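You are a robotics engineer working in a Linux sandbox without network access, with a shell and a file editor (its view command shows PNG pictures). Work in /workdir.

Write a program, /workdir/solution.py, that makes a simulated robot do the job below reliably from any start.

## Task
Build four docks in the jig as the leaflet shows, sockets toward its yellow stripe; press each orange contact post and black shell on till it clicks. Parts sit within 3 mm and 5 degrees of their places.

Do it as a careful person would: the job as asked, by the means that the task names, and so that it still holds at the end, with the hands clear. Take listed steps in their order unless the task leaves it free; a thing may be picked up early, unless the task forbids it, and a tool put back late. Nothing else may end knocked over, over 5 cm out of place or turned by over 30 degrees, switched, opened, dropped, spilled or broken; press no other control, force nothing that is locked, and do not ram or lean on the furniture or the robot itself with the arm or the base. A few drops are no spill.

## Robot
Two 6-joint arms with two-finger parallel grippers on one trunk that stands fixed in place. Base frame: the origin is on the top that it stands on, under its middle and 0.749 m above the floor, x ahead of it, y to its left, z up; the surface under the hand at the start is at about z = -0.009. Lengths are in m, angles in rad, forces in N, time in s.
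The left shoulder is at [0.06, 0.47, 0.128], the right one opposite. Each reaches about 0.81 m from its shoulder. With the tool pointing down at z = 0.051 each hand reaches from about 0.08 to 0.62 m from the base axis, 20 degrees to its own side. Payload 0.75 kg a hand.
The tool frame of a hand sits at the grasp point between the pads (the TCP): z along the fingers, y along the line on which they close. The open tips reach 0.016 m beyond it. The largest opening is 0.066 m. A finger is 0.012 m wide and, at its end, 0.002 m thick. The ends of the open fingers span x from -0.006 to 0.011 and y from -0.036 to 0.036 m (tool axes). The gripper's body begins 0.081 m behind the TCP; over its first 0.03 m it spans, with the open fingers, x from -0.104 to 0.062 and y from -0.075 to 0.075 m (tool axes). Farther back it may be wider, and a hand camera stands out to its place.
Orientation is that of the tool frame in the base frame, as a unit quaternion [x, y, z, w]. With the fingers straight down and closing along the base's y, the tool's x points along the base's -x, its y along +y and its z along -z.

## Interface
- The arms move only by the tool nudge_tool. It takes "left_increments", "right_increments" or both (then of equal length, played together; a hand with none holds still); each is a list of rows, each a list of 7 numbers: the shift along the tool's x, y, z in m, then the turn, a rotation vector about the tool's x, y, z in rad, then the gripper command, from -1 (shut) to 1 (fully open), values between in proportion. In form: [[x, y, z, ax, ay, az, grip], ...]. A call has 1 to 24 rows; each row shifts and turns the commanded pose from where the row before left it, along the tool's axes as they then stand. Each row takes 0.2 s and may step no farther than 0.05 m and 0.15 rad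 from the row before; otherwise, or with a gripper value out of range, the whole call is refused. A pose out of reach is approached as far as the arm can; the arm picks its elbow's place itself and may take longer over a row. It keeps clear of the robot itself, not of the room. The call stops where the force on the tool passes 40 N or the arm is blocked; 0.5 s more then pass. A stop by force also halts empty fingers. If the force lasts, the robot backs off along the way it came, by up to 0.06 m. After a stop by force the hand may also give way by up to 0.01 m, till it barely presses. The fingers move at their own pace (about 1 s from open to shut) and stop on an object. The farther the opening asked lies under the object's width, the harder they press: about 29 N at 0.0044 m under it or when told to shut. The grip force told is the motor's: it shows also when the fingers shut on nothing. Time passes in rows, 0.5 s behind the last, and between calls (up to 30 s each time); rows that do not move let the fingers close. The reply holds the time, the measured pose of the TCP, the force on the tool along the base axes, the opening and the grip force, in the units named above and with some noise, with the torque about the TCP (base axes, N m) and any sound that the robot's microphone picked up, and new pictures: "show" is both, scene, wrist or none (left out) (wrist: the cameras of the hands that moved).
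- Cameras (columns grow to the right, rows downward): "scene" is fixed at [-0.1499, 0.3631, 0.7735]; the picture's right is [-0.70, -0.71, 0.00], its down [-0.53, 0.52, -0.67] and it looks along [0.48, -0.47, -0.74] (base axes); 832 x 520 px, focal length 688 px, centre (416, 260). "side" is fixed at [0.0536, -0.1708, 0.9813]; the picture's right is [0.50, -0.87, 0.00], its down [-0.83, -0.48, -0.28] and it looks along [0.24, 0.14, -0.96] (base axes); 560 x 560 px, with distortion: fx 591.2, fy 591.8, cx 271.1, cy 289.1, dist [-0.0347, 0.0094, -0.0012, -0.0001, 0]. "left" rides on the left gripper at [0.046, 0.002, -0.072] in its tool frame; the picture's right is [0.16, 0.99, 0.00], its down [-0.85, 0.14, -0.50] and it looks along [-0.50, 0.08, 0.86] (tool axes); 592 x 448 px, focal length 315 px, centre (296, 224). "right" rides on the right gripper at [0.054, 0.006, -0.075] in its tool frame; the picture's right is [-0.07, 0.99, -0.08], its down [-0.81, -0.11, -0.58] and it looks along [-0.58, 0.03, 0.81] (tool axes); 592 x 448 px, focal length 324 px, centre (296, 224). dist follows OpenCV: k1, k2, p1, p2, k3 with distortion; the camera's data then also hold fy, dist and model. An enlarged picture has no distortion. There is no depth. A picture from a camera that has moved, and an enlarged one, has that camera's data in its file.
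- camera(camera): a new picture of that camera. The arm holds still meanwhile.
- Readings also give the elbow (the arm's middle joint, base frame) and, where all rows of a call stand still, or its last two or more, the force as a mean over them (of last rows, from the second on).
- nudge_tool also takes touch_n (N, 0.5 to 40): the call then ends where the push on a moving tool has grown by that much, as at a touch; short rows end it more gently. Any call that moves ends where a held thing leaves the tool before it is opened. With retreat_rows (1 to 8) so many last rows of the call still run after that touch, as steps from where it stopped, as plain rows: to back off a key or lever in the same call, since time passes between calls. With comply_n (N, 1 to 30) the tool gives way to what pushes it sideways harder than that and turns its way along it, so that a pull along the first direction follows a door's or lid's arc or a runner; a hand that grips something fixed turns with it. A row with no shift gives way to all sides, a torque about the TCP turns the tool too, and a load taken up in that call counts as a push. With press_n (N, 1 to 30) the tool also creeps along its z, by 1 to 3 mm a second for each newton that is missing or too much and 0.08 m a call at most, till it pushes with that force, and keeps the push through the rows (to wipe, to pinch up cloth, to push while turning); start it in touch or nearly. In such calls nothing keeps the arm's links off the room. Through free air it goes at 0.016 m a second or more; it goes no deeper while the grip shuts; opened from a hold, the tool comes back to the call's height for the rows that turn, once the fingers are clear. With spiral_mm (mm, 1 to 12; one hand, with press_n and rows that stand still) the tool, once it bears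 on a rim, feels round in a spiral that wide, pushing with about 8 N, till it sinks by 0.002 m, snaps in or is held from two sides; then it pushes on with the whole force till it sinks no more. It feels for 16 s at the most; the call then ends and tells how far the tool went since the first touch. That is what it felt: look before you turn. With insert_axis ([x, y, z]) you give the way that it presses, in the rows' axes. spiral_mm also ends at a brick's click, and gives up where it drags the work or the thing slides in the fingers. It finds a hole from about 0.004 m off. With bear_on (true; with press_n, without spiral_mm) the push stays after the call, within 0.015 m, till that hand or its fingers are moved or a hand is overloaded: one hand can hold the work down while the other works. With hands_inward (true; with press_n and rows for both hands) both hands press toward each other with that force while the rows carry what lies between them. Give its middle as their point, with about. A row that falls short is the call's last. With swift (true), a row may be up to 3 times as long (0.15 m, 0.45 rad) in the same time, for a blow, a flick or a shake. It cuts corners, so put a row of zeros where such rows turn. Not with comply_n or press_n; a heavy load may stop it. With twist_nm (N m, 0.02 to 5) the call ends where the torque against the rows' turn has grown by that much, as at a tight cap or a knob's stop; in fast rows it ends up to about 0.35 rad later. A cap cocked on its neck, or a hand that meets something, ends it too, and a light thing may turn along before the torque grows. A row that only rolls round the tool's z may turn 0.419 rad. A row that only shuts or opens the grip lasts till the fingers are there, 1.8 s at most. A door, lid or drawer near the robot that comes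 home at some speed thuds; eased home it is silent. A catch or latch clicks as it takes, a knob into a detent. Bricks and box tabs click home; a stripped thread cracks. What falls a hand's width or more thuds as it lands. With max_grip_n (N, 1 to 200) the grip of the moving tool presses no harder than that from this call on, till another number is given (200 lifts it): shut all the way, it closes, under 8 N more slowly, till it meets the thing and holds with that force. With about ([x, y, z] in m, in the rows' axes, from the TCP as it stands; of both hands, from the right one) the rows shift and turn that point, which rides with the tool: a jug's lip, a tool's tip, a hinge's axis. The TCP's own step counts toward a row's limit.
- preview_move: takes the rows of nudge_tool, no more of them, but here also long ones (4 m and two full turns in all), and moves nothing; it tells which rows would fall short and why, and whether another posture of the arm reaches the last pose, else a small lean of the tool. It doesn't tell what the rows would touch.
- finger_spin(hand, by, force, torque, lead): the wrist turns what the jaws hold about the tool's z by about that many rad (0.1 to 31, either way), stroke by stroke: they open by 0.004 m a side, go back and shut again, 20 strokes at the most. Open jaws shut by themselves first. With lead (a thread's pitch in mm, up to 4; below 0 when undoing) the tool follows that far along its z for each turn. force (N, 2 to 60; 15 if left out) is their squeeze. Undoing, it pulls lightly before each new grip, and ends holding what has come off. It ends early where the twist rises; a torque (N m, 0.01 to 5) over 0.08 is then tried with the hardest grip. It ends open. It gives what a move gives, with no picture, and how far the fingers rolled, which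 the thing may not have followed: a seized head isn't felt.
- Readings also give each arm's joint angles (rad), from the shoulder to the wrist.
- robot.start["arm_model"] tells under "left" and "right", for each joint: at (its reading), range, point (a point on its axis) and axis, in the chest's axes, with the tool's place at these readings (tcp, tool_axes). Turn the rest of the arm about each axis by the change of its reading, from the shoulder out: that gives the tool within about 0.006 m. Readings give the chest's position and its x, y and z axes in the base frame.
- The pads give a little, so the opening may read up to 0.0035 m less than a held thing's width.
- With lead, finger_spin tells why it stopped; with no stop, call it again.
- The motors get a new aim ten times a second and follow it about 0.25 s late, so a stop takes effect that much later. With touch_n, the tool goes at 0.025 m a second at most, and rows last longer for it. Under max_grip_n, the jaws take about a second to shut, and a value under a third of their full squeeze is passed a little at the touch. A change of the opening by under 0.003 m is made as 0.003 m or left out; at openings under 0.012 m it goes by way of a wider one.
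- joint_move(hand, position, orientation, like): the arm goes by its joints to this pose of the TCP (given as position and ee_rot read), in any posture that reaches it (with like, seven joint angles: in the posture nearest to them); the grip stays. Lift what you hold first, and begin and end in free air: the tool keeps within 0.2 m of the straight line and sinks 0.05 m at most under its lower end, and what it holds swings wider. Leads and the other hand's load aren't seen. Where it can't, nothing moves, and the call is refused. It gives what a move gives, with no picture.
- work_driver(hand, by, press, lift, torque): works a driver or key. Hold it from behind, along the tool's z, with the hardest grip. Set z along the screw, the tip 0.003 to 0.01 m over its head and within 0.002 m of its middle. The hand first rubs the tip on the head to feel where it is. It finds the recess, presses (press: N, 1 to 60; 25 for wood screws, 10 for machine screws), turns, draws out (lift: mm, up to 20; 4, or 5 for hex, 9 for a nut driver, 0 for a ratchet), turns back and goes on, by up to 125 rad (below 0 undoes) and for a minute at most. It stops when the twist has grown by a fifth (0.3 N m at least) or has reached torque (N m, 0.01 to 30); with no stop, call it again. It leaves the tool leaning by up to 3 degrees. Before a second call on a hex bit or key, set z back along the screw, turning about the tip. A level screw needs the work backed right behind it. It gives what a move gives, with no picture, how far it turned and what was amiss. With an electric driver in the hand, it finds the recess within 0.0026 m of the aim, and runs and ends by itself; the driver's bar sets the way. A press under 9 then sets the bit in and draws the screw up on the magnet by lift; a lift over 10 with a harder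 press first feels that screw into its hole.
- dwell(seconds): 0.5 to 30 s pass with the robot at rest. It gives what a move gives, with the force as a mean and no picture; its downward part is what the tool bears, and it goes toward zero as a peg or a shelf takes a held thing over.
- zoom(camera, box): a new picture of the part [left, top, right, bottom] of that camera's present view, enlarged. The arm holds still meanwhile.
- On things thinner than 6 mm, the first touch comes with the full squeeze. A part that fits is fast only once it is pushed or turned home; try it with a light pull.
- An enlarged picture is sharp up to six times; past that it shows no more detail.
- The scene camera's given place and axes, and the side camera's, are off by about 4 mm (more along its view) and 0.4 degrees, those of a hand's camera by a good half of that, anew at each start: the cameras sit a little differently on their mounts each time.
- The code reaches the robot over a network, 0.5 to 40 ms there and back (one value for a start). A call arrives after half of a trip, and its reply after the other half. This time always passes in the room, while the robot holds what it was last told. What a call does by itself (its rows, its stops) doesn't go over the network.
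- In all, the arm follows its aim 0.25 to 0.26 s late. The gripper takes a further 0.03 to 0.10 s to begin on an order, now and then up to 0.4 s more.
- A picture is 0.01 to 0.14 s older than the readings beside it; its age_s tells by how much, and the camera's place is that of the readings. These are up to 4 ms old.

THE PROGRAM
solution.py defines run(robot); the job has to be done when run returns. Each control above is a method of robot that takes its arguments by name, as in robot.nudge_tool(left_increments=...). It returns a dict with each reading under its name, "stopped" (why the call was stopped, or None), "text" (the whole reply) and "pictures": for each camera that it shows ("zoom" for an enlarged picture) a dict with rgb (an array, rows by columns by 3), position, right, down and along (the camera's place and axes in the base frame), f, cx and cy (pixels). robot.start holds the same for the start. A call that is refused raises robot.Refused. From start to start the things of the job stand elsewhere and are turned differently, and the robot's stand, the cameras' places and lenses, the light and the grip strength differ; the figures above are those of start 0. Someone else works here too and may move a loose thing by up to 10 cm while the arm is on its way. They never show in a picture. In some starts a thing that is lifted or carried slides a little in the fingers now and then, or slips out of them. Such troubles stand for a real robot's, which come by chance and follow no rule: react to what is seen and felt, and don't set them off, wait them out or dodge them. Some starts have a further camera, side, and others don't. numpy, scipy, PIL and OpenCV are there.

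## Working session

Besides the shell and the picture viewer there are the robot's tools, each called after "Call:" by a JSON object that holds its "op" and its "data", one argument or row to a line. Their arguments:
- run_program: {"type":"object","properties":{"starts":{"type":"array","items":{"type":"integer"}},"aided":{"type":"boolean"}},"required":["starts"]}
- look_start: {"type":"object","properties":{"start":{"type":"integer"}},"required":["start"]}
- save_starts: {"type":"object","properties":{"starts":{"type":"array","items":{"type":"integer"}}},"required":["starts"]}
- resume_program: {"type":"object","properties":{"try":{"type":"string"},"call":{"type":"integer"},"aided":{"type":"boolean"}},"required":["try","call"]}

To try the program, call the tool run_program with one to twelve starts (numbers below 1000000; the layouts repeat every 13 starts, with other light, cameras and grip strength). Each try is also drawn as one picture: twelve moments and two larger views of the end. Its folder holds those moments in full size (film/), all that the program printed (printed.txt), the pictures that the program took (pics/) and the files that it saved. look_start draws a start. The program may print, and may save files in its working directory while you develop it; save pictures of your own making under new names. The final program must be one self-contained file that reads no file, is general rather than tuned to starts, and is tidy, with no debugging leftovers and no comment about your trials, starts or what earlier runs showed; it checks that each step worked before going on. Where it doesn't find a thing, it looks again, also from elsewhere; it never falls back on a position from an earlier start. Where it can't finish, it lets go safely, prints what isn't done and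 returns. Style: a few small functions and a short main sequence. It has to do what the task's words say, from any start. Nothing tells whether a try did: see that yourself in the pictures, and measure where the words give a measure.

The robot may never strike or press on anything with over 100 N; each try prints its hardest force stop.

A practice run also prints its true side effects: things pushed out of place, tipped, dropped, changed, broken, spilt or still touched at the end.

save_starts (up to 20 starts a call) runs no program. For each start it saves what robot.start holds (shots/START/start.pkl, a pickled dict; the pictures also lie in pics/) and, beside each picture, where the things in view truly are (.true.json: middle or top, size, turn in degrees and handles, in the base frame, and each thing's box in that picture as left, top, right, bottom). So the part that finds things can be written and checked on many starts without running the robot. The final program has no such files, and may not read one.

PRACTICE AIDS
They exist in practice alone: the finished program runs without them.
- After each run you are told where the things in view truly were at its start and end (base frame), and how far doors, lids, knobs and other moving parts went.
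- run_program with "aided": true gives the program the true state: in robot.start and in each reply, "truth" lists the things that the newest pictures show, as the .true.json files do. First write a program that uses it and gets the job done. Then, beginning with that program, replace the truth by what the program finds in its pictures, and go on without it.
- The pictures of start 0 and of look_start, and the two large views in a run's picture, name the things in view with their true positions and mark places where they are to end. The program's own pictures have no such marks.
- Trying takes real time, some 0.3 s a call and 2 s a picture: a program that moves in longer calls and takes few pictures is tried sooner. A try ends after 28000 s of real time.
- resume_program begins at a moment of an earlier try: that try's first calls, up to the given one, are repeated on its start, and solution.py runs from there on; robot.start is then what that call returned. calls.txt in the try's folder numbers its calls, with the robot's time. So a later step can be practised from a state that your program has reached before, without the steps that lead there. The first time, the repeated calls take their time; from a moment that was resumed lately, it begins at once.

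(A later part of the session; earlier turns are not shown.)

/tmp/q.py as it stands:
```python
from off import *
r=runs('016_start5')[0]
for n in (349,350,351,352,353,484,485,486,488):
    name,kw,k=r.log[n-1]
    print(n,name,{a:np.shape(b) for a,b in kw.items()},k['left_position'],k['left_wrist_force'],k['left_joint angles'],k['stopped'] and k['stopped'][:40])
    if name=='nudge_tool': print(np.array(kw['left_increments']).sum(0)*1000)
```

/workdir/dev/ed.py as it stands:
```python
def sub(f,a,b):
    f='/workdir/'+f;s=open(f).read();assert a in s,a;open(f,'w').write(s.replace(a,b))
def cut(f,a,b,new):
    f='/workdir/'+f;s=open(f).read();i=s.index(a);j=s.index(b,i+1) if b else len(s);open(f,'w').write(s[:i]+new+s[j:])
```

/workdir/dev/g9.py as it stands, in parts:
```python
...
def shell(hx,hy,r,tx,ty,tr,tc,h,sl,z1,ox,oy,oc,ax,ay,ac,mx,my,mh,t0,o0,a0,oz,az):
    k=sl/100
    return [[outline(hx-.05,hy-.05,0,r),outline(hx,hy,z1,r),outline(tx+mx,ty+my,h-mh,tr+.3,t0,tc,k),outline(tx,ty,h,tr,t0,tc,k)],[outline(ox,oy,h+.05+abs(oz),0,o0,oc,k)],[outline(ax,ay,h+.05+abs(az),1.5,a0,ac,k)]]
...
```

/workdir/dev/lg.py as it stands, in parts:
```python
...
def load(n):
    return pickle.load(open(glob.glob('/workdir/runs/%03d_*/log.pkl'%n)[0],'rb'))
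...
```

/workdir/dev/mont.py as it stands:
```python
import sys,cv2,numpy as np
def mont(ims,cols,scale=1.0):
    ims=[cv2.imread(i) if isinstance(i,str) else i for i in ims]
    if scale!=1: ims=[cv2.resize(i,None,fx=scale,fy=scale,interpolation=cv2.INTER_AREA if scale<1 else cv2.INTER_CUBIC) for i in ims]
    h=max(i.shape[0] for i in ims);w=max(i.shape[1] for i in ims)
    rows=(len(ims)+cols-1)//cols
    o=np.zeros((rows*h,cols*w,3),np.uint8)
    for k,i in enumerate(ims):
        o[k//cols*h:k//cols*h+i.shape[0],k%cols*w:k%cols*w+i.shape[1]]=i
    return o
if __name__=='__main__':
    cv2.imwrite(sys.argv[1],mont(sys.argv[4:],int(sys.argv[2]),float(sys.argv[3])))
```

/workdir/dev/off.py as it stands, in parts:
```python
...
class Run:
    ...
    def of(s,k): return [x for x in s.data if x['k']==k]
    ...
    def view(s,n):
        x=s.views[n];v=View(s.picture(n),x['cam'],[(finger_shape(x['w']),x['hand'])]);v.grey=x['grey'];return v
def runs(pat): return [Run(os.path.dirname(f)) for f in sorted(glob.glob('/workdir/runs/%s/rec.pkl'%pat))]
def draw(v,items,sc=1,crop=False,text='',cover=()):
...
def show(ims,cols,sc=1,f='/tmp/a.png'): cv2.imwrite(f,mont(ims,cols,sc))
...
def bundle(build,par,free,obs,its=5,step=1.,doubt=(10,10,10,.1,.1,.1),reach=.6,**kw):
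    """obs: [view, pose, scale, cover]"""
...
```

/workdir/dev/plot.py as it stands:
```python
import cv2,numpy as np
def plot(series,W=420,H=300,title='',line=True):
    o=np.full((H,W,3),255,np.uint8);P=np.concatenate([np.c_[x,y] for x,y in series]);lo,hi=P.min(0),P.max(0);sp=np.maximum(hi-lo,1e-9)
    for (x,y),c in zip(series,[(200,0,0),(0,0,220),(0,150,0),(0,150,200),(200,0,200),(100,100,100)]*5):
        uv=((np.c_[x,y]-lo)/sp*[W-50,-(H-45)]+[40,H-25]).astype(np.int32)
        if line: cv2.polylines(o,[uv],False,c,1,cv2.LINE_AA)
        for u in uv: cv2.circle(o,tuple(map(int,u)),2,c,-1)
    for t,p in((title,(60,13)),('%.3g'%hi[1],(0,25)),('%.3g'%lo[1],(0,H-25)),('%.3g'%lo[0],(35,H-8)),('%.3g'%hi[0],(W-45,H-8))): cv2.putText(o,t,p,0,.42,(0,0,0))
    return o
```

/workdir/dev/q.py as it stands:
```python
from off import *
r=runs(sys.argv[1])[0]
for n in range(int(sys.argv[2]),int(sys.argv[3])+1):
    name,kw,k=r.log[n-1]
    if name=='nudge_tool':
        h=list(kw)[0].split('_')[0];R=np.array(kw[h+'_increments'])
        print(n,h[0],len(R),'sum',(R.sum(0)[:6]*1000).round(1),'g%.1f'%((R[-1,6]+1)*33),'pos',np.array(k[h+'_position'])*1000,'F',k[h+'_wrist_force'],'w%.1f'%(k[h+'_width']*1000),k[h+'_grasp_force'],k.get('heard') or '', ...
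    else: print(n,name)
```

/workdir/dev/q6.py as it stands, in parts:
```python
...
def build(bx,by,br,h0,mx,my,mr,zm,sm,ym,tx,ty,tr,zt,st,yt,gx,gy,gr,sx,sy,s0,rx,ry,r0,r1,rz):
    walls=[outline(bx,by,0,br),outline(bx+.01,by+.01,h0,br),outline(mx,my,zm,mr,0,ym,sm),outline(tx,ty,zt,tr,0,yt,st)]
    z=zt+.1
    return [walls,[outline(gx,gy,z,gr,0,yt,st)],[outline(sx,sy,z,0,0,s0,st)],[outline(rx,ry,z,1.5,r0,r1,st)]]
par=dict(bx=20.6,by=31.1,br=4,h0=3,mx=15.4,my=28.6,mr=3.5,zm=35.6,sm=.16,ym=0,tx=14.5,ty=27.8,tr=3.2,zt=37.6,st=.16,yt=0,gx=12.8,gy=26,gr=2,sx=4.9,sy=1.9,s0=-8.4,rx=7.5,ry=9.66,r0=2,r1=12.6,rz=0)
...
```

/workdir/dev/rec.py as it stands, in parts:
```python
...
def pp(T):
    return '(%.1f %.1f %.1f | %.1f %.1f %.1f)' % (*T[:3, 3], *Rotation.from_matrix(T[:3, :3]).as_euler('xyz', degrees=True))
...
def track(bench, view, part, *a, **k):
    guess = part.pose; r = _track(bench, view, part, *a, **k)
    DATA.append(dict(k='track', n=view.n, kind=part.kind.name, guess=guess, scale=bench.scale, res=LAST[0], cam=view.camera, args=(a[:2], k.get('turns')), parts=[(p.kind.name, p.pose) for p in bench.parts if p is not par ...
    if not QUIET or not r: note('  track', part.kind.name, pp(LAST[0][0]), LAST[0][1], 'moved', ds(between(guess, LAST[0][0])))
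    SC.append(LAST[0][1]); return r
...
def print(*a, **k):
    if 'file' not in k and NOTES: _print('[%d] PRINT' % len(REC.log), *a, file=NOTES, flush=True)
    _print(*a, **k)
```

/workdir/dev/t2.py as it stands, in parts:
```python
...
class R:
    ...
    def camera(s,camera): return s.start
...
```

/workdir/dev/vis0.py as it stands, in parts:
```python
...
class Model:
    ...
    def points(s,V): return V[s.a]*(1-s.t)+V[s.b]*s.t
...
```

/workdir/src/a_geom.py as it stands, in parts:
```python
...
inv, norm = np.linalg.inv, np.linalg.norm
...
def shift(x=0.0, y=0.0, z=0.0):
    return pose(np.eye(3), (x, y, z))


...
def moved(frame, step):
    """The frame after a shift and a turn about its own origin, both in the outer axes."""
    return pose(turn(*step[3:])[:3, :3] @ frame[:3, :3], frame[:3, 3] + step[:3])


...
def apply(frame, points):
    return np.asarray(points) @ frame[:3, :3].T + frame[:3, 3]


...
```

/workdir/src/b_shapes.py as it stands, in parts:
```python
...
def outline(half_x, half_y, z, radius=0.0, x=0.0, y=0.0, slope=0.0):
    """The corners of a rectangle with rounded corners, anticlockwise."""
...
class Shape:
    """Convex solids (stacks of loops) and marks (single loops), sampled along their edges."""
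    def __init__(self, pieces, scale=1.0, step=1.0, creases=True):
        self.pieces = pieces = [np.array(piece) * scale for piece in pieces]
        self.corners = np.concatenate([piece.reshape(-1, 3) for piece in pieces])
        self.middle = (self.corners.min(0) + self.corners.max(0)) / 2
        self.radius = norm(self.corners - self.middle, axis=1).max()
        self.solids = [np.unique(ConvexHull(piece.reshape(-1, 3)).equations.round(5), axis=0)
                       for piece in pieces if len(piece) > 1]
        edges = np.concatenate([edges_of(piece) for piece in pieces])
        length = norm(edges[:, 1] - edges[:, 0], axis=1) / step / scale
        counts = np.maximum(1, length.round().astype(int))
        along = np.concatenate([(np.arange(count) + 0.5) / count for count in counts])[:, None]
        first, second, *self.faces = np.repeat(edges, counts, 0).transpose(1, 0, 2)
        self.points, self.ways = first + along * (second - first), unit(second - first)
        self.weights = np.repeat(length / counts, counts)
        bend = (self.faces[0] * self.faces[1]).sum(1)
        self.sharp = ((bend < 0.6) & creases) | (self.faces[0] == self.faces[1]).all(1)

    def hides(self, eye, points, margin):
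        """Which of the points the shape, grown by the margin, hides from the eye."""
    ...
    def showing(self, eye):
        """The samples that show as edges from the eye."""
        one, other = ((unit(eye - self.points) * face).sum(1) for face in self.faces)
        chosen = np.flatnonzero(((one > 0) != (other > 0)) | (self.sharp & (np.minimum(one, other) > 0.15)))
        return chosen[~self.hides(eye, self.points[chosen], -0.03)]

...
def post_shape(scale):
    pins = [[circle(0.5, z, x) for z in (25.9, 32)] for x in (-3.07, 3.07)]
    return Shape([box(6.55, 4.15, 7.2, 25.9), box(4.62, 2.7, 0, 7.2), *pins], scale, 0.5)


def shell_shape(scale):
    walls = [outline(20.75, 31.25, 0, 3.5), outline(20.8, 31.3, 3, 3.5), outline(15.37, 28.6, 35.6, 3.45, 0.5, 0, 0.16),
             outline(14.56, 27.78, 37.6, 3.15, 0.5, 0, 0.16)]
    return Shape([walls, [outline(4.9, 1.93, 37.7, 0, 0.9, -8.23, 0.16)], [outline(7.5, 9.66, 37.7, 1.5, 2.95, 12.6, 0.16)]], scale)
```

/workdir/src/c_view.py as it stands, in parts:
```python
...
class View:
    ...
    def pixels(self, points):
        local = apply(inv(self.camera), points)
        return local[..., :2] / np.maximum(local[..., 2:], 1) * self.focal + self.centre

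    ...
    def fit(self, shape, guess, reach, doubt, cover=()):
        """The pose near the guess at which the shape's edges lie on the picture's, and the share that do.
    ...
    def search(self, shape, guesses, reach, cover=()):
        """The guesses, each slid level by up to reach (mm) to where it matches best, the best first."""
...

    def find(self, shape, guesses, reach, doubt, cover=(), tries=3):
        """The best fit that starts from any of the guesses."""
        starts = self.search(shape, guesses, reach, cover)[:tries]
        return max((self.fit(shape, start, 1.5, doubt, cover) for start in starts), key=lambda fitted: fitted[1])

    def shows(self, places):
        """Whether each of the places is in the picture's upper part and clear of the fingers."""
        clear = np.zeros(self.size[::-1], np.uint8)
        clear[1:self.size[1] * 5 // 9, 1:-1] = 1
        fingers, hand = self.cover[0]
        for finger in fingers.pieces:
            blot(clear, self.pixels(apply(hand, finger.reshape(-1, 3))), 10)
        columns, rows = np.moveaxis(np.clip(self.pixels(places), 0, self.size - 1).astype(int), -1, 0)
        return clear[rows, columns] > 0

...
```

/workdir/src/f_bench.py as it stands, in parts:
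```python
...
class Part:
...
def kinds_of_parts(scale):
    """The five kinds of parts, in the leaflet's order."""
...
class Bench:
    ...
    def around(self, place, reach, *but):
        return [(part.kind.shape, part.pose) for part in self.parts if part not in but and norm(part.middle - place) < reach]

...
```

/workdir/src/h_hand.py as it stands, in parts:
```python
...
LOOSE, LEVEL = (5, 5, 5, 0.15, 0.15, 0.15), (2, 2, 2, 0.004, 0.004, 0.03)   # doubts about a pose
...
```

View /tmp/a.png

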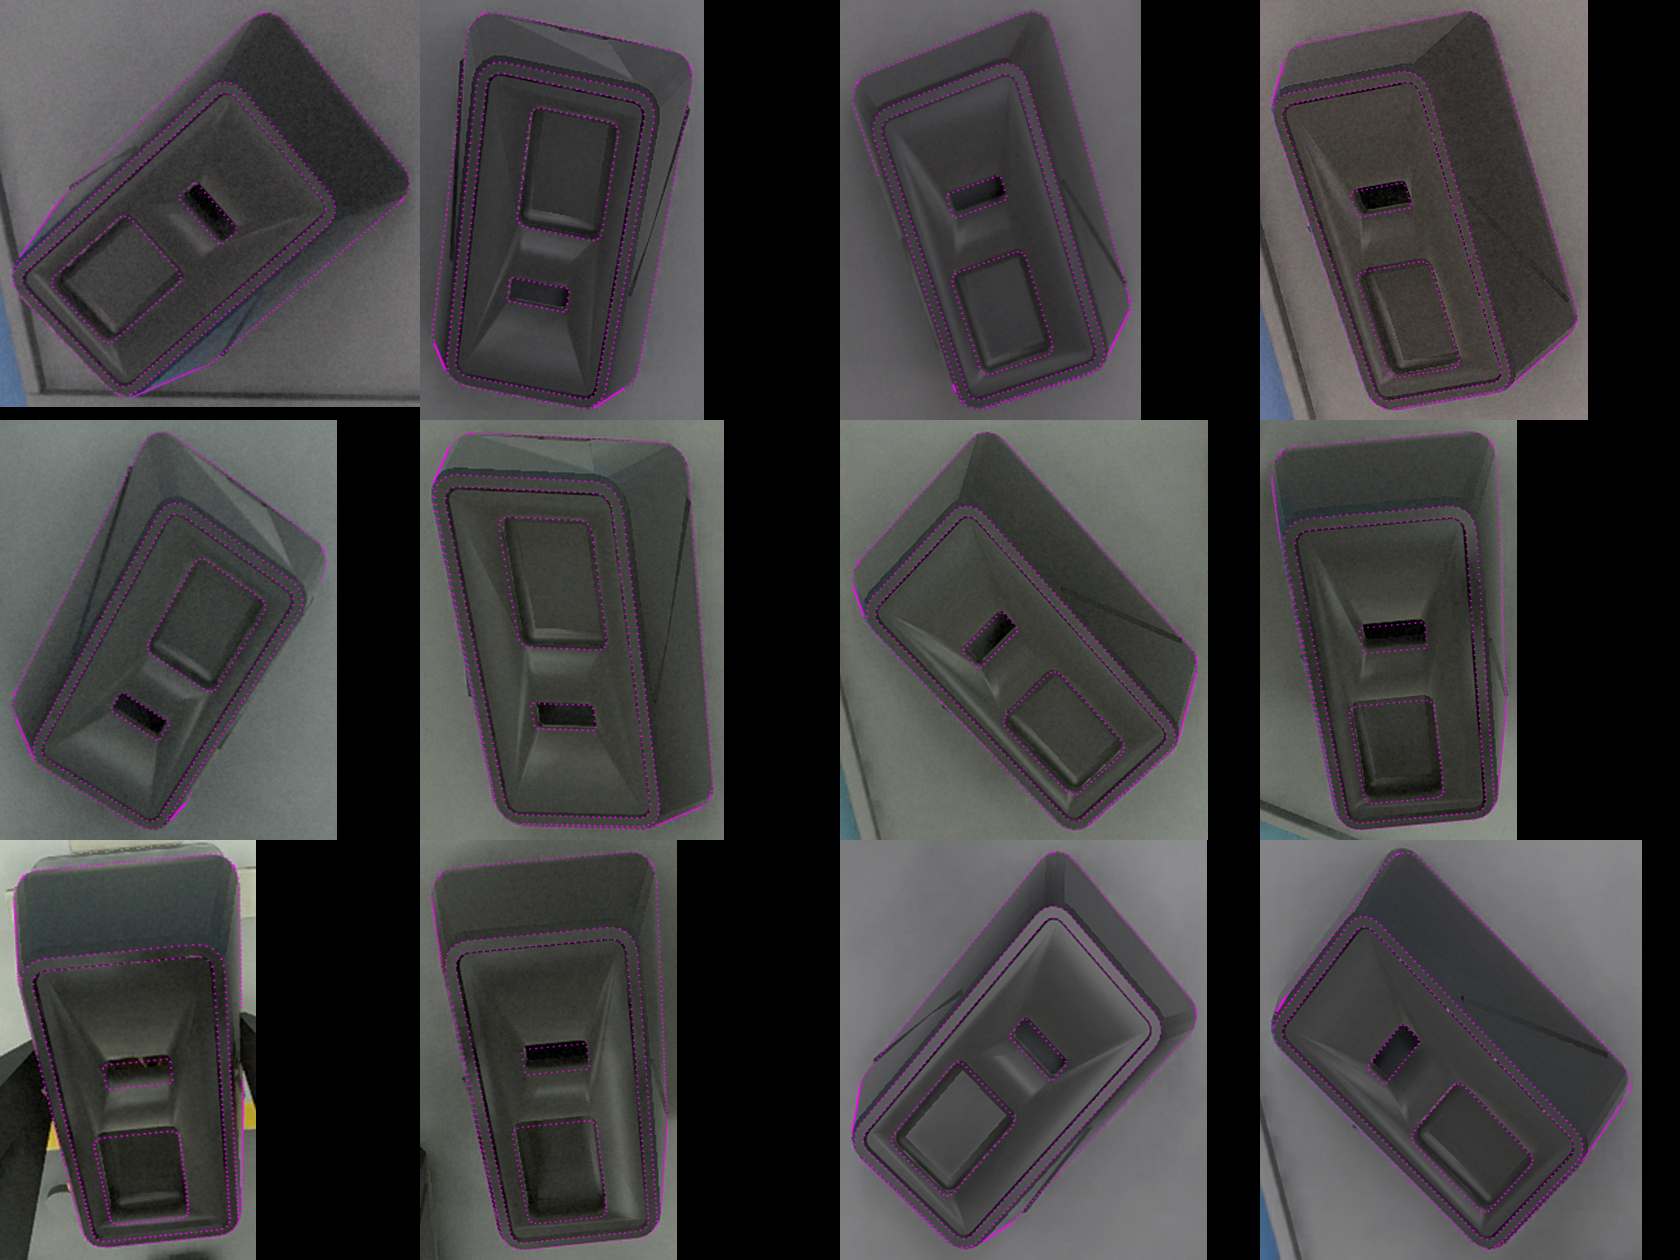

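```bash
cd /workdir/dev; python - <<'E'
from ed import *
sub('dev/q6.py',"r1,rz):","r1,rz,sz,gz):")
sub('dev/q6.py',"outline(gx,gy,z,","outline(gx,gy,z+gz,")
sub('dev/q6.py',"outline(sx,sy,z,","outline(sx,sy,z+sz,")
sub('dev/q6.py',"outline(rx,ry,z,","outline(rx,ry,z+rz,")
sub('dev/q6.py',"obs=[]","par=dict(pickle.load(open('/tmp/shell.pkl','rb')),rz=.3,sz=.3,gz=0);obs=[]\n_h=Shape.hides\nShape.hides=lambda s,e,p,m:_h(s,e,p,m) if m>0 else np.zeros(len(p),bool)")
cut('dev/q6.py',"free=[k",None,'''free=[k for k in par if k not in('by','ym','yt')]
for reach,tl in ((2.,.03),(1.,.05),(.6,.05)): par=bundle(build,par,free,obs,4,reach=reach,doubt=(10,10,10,tl,tl,.1))
pickle.dump(par,open('/tmp/shell2.pkl','wb'))
for o in obs:
    if o[0].tag[:5]=='016/0' and int(o[0].tag[6:])>360: print(o[0].tag,pp(o[1]),pp(inv(o[0].cover[0][1])@o[1]))
''')
E
python q6.py
```

```text
84
bx=20.74(0.01), br=4.22(0.02), h0=3.67(0.09), mx=15.43(0.01), my=28.38(0.02), mr=4.68(0.03), zm=34.99(0.07), sm=0.17(0.00), tx=14.59(0.01), ty=27.50(0.01), tr=3.78(0.02), zt=36.93(0.05), st=0.16(0.00), gx=12.98(0.01), gy=25.86(0.01), gr=2.16(0.02), sx=5.23(0.01), sy=2.13(0.01), s0=-8.46(0.01), rx=7.27(0.01), ry=9.65(0.01), r0=1.92(0.01), r1=12.40(0.01), rz=-0.52(0.02), sz=-0.83(0.02), gz=-0.12(0.01) score 0.913 rms 0.418
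bx=20.72(0.01), br=4.23(0.02), h0=3.63(0.09), mx=15.42(0.01), my=28.36(0.02), mr=4.67(0.03), zm=34.90(0.07), sm=0.17(0.00), tx=14.59(0.01), ty=27.49(0.01), tr=3.78(0.02), zt=36.81(0.05), st=0.16(0.00), gx=12.97(0.01), gy=25.86(0.01), gr=2.16(0.02), sx=5.07(0.01), sy=2.04(0.01), s0=-8.53(0.01), rx=7.15(0.01), ry=9.66(0.01), r0=1.90(0.01), r1=12.26(0.01), rz=-1.31(0.02), sz=-1.45(0.02), gz=-0.12(0.01) score 0.944 rms 0.379
bx=20.71(0.01), br=4.25(0.02), h0=3.63(0.09), mx=15.42(0.01), my=28.35(0.02), mr=4.69(0.03), zm=34.81(0.07), sm=0.17(0.00), tx=14.59(0.01), ty=27.48(0.01), tr=3.78(0.02), zt=36.73(0.05), st=0.16(0.00), gx=12.97(0.01), gy=25.84(0.01), gr=2.15(0.02), sx=5.05(0.01), sy=2.03(0.01), s0=-8.53(0.01), rx=7.13(0.01), ry=9.64(0.01), r0=1.90(0.01), r1=12.22(0.01), rz=-1.47(0.02), sz=-1.48(0.02), gz=-0.10(0.01) score 0.946 rms 0.368
016/0 416 (220.5 103.9 -12.6 | -0.0 0.1 -136.0) (-9.4 16.6 -102.7 | 0.5 0.2 134.1)
016/0 365 (297.1 129.9 -12.3 | 0.3 -0.1 36.9) (-1.7 0.5 -59.0 | -1.5 1.5 -90.4)
016/0 367 (297.1 129.8 -12.3 | 0.2 -0.1 37.0) (0.1 0.6 -45.2 | -1.6 1.3 -90.2)
016/0 371 (295.5 129.9 -3.0 | -0.3 -0.2 36.9) (0.0 -0.3 -17.0 | -2.9 0.7 -90.2)
016/0 376 (-104.9 0.8 53.7 | 1.2 -1.9 -2.9) (0.6 -1.6 -17.2 | 0.0 -3.7 -93.4)
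016/0 378 (-106.0 -2.0 36.6 | 1.0 1.0 0.5) (-0.8 0.1 -13.5 | -2.4 0.7 -90.1)
016/0 380 (-104.2 -0.7 32.0 | 1.0 0.3 0.4) (-1.0 0.1 -13.3 | -2.5 0.7 -90.1)
016/0 382 (-103.7 0.6 12.3 | 0.2 0.2 0.0) (-1.0 0.1 -13.4 | -2.5 0.7 -90.1)
016/0 384 (-104.9 0.2 12.3 | 0.2 0.3 0.1) (-1.0 0.1 -13.4 | -2.5 0.7 -90.1)
016/0 386 (-105.0 -0.3 12.0 | 0.1 0.4 0.1) (-1.0 0.1 -13.4 | -2.5 0.7 -90.1)
016/0 388 (-105.0 -0.1 12.2 | 0.1 0.5 0.1) (-1.0 0.1 -13.4 | -2.5 0.7 -90.1)
016/0 392 (-104.2 -0.3 12.4 | 0.2 0.3 0.1) (-0.9 0.0 -13.4 | -2.4 0.7 -90.1)
016/0 394 (-104.4 -0.3 12.1 | 0.3 0.3 0.1) (-0.9 0.0 -13.4 | -2.4 0.7 -90.1)
016/0 396 (-106.2 1.1 3.2 | 0.3 1.0 -0.1) (-0.9 0.0 -13.4 | -2.5 0.7 -90.1)
016/0 404 (-105.9 1.1 -3.6 | 0.2 0.7 0.2) (-1.2 0.4 -66.7 | -2.3 -0.2 -89.9)
016/0 421 (220.4 105.0 -13.3 | -0.5 0.5 -136.0) (-0.4 1.8 -59.5 | -0.9 1.4 -89.9)
016/0 424 (220.3 104.9 -13.0 | -0.5 0.5 -135.9) (-1.2 -0.5 -43.6 | -2.2 0.6 -90.1)
016/0 428 (220.4 103.2 -3.3 | -1.0 0.6 -135.3) (0.7 -0.1 -15.8 | -2.8 1.7 -89.8)
016/0 433 (-105.0 -0.7 58.6 | -1.9 1.3 0.1) (0.7 -0.1 -15.9 | -2.9 1.8 -89.8)
016/0 435 (-104.7 -1.2 39.9 | -0.3 0.9 -0.3) (0.4 -0.1 -15.8 | -3.2 1.7 -89.8)
```

```bash
cd /workdir/dev; python - <<'E'
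from ed import *
cut('src/b_shapes.py',"    walls = [outline(20.75",None,'''    walls = [outline(20.7, 31.1, 0, 4.25), outline(20.71, 31.11, 3.63, 4.25),
             outline(15.42, 28.35, 34.81, 4.69, slope=0.162), outline(14.59, 27.48, 36.73, 3.78, slope=0.162)]
    marks = [outline(12.97, 25.84, 36.73, 2.15, slope=0.162), outline(5.05, 2.03, 35.35, 0, 0, -8.53, 0.162),
             outline(7.13, 9.64, 35.35, 1.5, 1.9, 12.22, 0.162)]
    return Shape([walls, *[[mark] for mark in marks]], scale)
''')
sub('src/b_shapes.py','''        bend = (self.faces[0] * self.faces[1]).sum(1)
        self.sharp = ((bend < 0.6) & creases) | (self.faces[0] == self.faces[1]).all(1)
''','''        marked = (self.faces[0] == self.faces[1]).all(1)
        self.sharp = marked | (((self.faces[0] * self.faces[1]).sum(1) < 0.6) & creases)
        self.raised = self.points + 1.6 * marked[:, None] * self.faces[0]   # marks may lie a little under the surface
''')
sub('src/b_shapes.py',"self.hides(eye, self.points[chosen], -0.03)","self.hides(eye, self.raised[chosen], -0.03)")
E
python -c "
import pickle;p=pickle.load(open('/tmp/shell2.pkl','rb'));print(p['st'],p['sm'])"
python q.py 016_start0 368 379 | cut -c1-150
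cat > q7.py <<'E'
from off import *
rng=np.random.default_rng(0)
class B: pass
for name,ns in (('016_start0',(365,371,376,378,394,404,421,428,319,347,357,297,)),('016_start5',(262,267,280,292,321,235))):
  r=runs(name)[0];K={k.name:k for k in kinds_of_parts(r.scale)}
  for n in ns:
    v=r.view(n);d=[d for d in r.of('track') if d['n']==n and d['kind']!='jig'][0];C=v.camera@inv(d['cam']);T=C@d['guess'];b=B();b.around=lambda *a:[(K[k].shape,C@p) for k,p in d['parts'] if d['kind']!='shell']
    out=[];t=time.time()
    for i in range(8):
        p=Part(K[d['kind']],moved(T,rng.normal(size=6)*(1,1,1.5,.02,.02,.01)*(i>0)));track(b,v,p,5);s=v.fit(p.kind.shape,p.pose,.1,LOOSE,b.around())[1]
        out.append((s,inv(v.cover[0][1])@p.pose))
    best=max(out,key=lambda o:o[0]);print(n,d['kind'],pp(best[1]),' '.join('%.2f/%.1f'%(s,norm((x-best[1])[:3,3])) for s,x in out),'%.2fs'%((time.time()-t)/8))
E
python q7.py
```

```text
0.15813270458642073 0.16607202815938688
368 r 16 sum [-1.   1.6 30.6 -3.7 -8.  -1.3] g53.2 pos [ 434.2 -335.2   26.3] F [1.4, -0.1, 2.2] w53.0 0.1  
369 r 4 sum [-0. -0.  0.  0.  0.  0.] g0.0 pos [ 434.2 -334.8   25.9] F [1.7, 1.8, 6.8] w35.8 28.8  
370 r 8 sum [ -7.3  -3.2 -29.3  15.8 -37.5   1.2] g0.0 pos [ 433.7 -334.5   38.7] F [-0.1, -1.1, -3.9] w35.8 29.1  
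371 zoom
372 r 24 sum [-16.6  49.2 -47.8 -12.3  32.6  78.4] g0.0 pos [ 412.7 -288.2   98.8] F [-4.3, -2.7, -1.3] w35.8 28.9  
373 r 24 sum [-26.4 201.5  -4.8 -10.2  -6.6 312.7] g0.0 pos [ 330.8 -103.1   98. ] F [-4.2, -5.6, -1.3] w35.8 28.5  
374 r 24 sum [ 24.1 153.6  -4.1 -10.4   1.  244.2] g0.0 pos [266.9  39.5  99.5] F [-3.4, -10.5, -2.6] w35.8 28.9  
375 r 9 sum [ 1.2  4.4 11.2  4.3  2.4 13. ] g0.0 pos [264.9  46.3  93.2] F [0.4, 2.4, 1.3] w35.8 29.3  
376 zoom
377 r 12 sum [  5.8   0.2  19.4  29.5 -44.4  -2.8] g0.0 pos [261.3  45.7  73.5] F [1.2, 2.8, 2.3] w37.2 29.2  
378 zoom
379 r 3 sum [-2.8 -1.2  2.5  7.4 -4.5 -1.3] g0.0 pos [262.7  44.3  68.8] F [-1.8, -5.5, 0.5] w37.4 28.6  
365 shell (-1.7 0.5 -59.1 | -1.6 1.6 -90.4) 0.95/0.0 0.94/0.0 0.95/0.0 0.94/0.0 0.95/0.0 0.95/0.0 0.94/0.0 0.85/0.7 0.04s
371 shell (-0.0 -0.3 -17.0 | -3.1 0.7 -90.2) 0.87/0.0 0.83/3.8 0.81/1.0 0.87/0.1 0.77/3.8 0.82/1.8 0.82/0.3 0.81/3.7 0.04s
376 shell (-0.1 -0.3 -16.9 | -3.2 0.8 -90.2) 0.90/0.2 0.86/0.2 0.85/1.2 0.89/0.2 0.90/0.0 0.90/0.0 0.88/0.2 0.85/1.2 0.04s
378 shell (-1.5 0.0 -14.1 | -3.7 0.7 -90.3) 0.93/0.9 0.93/0.6 0.78/1.2 0.93/0.9 0.93/0.8 0.93/0.9 0.93/0.0 0.93/0.9 0.04s
394 shell (-1.0 0.1 -13.4 | -2.6 0.7 -90.1) 0.92/0.0 0.92/0.0 0.87/0.1 0.92/0.0 0.92/0.0 0.92/0.0 0.88/0.1 0.92/0.0 0.04s
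404 shell (-2.8 -0.2 -60.5 | -2.7 -0.4 -90.1) 0.91/0.0 0.91/0.0 0.91/0.0 0.91/0.0 0.91/0.0 0.91/0.0 0.91/0.0 0.91/0.0 0.04s
421 shell (-0.4 1.8 -59.5 | -1.0 1.4 -89.9) 0.94/0.0 0.94/0.0 0.83/3.2 0.94/0.0 0.94/0.0 0.94/0.0 0.94/0.0 0.94/0.0 0.04s
428 shell (0.7 -0.1 -15.8 | -3.0 1.8 -89.8) 0.90/0.0 0.86/0.3 0.90/0.0 0.89/1.0 0.89/1.0 0.89/1.0 0.89/1.0 0.86/0.3 0.04s
319 post (0.3 -0.2 -14.1 | -0.8 -0.4 -88.7) 0.93/0.0 0.93/0.0 0.93/0.1 0.94/0.0 0.93/0.1 0.93/0.0 0.93/0.0 0.94/0.0 0.05s
347 post (0.1 -0.2 -13.8 | -0.9 -0.3 -89.6) 0.93/0.0 0.93/0.3 0.92/0.2 0.92/0.2 0.93/0.2 0.92/0.2 0.92/0.3 0.84/2.3 0.05s
357 post (-1.3 0.3 -51.2 | -0.4 -0.6 -90.3) 0.92/0.4 0.95/0.0 0.84/2.7 0.94/0.0 0.92/0.4 0.92/0.4 0.86/2.6 0.92/0.4 0.05s
297 ring (1.1 -0.9 -24.9 | 0.5 -0.9 -48.5) 0.97/0.4 0.98/0.0 0.96/0.0 0.97/0.7 0.95/0.0 0.97/0.1 0.97/0.1 0.98/0.0 0.04s
262 post (-4.3 -0.2 -15.3 | -15.7 0.6 -88.8) 0.95/0.0 0.95/0.0 0.94/0.0 0.95/0.1 0.94/0.0 0.93/0.1 0.94/0.0 0.95/0.0 0.04s
267 post (-5.0 -0.1 -13.5 | -14.9 0.1 -88.9) 0.90/0.2 0.91/0.0 0.90/0.2 0.90/0.1 0.90/0.0 0.90/0.5 0.90/0.2 0.90/0.3 0.05s
280 post (-4.5 -0.2 -15.1 | -16.0 0.4 -89.3) 0.94/0.1 0.94/0.1 0.95/0.0 0.94/0.2 0.94/0.0 0.94/0.1 0.94/0.0 0.94/0.2 0.04s
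292 post (-5.2 -0.0 -13.0 | -14.8 -0.2 -89.3) 0.90/0.1 0.90/0.1 0.90/0.1 0.91/0.0 0.90/0.1 0.90/0.1 0.90/0.1 0.90/0.1 0.05s
321 post (-13.2 -0.2 -46.6 | -14.6 -0.6 -91.4) 0.77/4.1 0.86/2.0 0.86/1.5 0.83/4.0 0.83/4.0 0.90/0.0 0.81/3.9 0.84/4.0 0.05s
235 ring (-1.6 1.8 -24.6 | -1.5 2.0 -69.9) 0.99/0.1 0.99/0.0 0.94/0.9 0.99/0.0 0.99/0.1 1.00/0.0 0.99/0.0 0.99/0.0 0.04s
```

```bash
cd /workdir/dev; python - <<'E'
from ed import *
cut('src/c_view.py',"    def find(self","    def shows",'''    def find(self, shape, guesses, reach, doubt, cover=(), tries=3):
        """The best fit that starts from any of the guesses, or a little beside the best of those."""
        def best_from(starts, reach):
            return max((self.fit(shape, start, reach, doubt, cover) for start in starts), key=lambda fitted: fitted[1])
        found, score = best_from(self.search(shape, guesses, reach, cover)[:tries], 1.5)
        if score < 0.45:
            return found, score
        farther, down = 0.035 * (apply(found, shape.middle) - self.camera[:3, 3]), self.camera[:3, 1]
        hops = [shift(*farther * far + down * low) @ found for far in (0, -1, 1) for low in (0, -1, 1)]
        return best_from([guesses[0], *hops[:1 if shape.radius > 100 else 9]], 0.7)

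''')
E
python q7.py
```

```text
365 shell (-1.7 0.5 -59.1 | -1.6 1.6 -90.4) 0.94/0.0 0.94/0.0 0.95/0.0 0.94/0.0 0.94/0.0 0.94/0.0 0.94/0.0 0.94/0.0 0.15s
371 shell (0.0 -0.3 -17.0 | -3.1 0.7 -90.2) 0.87/0.0 0.83/3.7 0.87/0.0 0.87/0.0 0.87/0.1 0.87/0.0 0.87/0.5 0.81/3.6 0.14s
376 shell (-0.1 -0.3 -16.9 | -3.2 0.8 -90.2) 0.90/0.0 0.90/0.0 0.90/0.0 0.90/0.0 0.90/0.0 0.90/0.0 0.90/0.0 0.90/0.0 0.14s
378 shell (-0.9 0.1 -13.5 | -2.5 0.7 -90.1) 0.93/0.0 0.93/0.0 0.93/0.9 0.93/0.0 0.93/0.0 0.93/0.0 0.93/0.0 0.93/0.0 0.14s
394 shell (-1.0 0.1 -13.4 | -2.6 0.7 -90.1) 0.92/0.0 0.92/0.0 0.92/0.0 0.92/0.0 0.92/0.0 0.92/0.0 0.92/0.0 0.92/0.0 0.14s
404 shell (-2.5 -0.2 -60.6 | -2.5 -0.4 -90.1) 0.91/0.3 0.91/0.1 0.91/0.0 0.91/0.0 0.91/0.2 0.91/0.1 0.91/0.1 0.91/0.0 0.15s
421 shell (-0.4 1.8 -59.5 | -1.0 1.4 -89.9) 0.94/0.0 0.94/0.0 0.94/0.0 0.94/0.0 0.94/0.0 0.94/0.0 0.94/0.0 0.94/0.0 0.15s
428 shell (0.7 -0.1 -15.8 | -3.0 1.8 -89.8) 0.90/0.0 0.90/0.0 0.90/0.0 0.90/0.0 0.90/0.0 0.90/0.0 0.90/0.0 0.90/0.0 0.14s
319 post (0.3 -0.3 -14.1 | -0.9 -0.5 -88.8) 0.93/0.6 0.94/0.4 0.94/0.0 0.93/0.0 0.93/0.0 0.93/0.1 0.93/0.1 0.93/0.6 0.15s
347 post (0.1 -0.1 -13.9 | -1.0 0.6 -88.7) 0.94/0.1 0.94/0.0 0.92/0.3 0.93/0.3 0.92/0.4 0.92/0.3 0.93/0.4 0.84/2.5 0.15s
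357 post (-1.3 0.3 -51.2 | -0.5 -0.6 -90.4) 0.92/0.4 0.93/0.0 0.88/4.4 0.94/0.0 0.92/0.5 0.93/0.4 0.91/1.4 0.92/0.5 0.16s
297 ring (1.0 -0.9 -24.7 | -0.0 -1.0 -50.0) 0.98/0.4 0.98/0.5 0.99/0.2 0.98/0.4 0.99/0.0 0.98/0.4 0.97/0.1 0.98/0.1 0.11s
262 post (-4.4 -0.2 -14.9 | -15.5 -0.3 -89.0) 0.94/0.5 0.95/0.0 0.94/0.5 0.95/0.4 0.95/0.4 0.94/0.4 0.95/0.4 0.95/0.4 0.14s
267 post (-4.9 -0.1 -13.6 | -15.0 0.3 -88.8) 0.93/0.1 0.94/0.8 0.94/0.2 0.94/0.0 0.94/0.8 0.90/0.7 0.92/0.4 0.90/0.5 0.15s
280 post (-4.7 -0.1 -14.8 | -15.9 0.7 -89.2) 0.94/0.0 0.94/0.1 0.95/0.0 0.95/0.0 0.94/0.0 0.95/0.0 0.95/0.0 0.94/0.0 0.14s
292 post (-5.2 -0.0 -13.0 | -14.9 -0.3 -89.3) 0.90/0.1 0.90/0.1 0.90/0.0 0.90/0.2 0.90/0.1 0.89/0.1 0.90/0.1 0.91/0.0 0.14s
321 post (-12.0 -0.5 -47.1 | -12.1 -1.2 -92.1) 0.94/0.0 0.93/1.5 0.92/1.5 0.83/3.1 0.83/5.3 0.93/0.3 0.83/5.2 0.83/3.1 0.15s
235 ring (-1.7 1.8 -24.5 | -1.6 2.2 -68.3) 1.00/0.0 1.00/0.1 1.00/0.1 1.00/0.1 1.00/0.1 1.00/0.1 1.00/0.0 1.00/0.1 0.11s
```

```bash
cd /workdir/dev; cat > q8.py <<'E'
from off import *
ims=[]
for name,ns in (('016_start5',(262,292,315,321)),):
    r=runs(name)[0];S=post_shape(r.scale)
    for raw in (1,0):
      for n in ns:
        v=r.view(n);d=[d for d in r.of('track') if d['n']==n and d['kind']=='post'][0];T=v.camera@inv(d['cam'])@d['res'][0]
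        uv=v.pixels(apply(T,S.corners));c=uv.mean(0);h=np.ptp(uv,axis=0).max()*.68;sc=210/h
        o=draw(v,[] if raw else [(S,T)],sc);a=np.maximum(c*sc-210,0).astype(int);ims.append(o[a[1]:a[1]+420,a[0]:a[0]+420])
show(ims,4)
E
python q8.py; python q.py 016_start5 314 320 | cut -c1-150
```

```text
314 r 12 sum [ 8.5  0.  20.1 42.1 -5.1 -0.5] g0.0 pos [250.3  82.   53.8] F [-2.5, -8.9, 0.2] w12.7 32.8  
315 zoom
316 r 4 sum [ 9.3 -3.6 11.1 19.5 44.  -9.9] g0.0 pos [251.   81.5  53.7] F [2.1, -5.1, 8.2] w12.7 32.5  
317 r 4 sum [ 3.6 -1.4  5.2  5.  32.2  7. ] g0.0 pos [251.6  80.9  52. ] F [6.5, 11.0, 16.7] w12.7 32.4 snap 
318 r 4 sum [-18.    4.3 -27.7 -52.  -45.5  14.1] g0.0 pos [251.8  81.9  55.2] F [-2.8, -7.3, -1.9] w12.7 33.0  
319 r 4 sum [ 0.  0. -0. -0.  0.  0.] g27.8 pos [251.8  82.1  55.2] F [0.3, 5.1, 0.2] w27.8 0.0  
320 r 18 sum [ -7.2   0.2 -27.5  15.8   7.7  -6.6] g27.8 pos [251.1  81.8  86.6] F [-1.4, -9.2, -1.4] w27.8 0.0  
```

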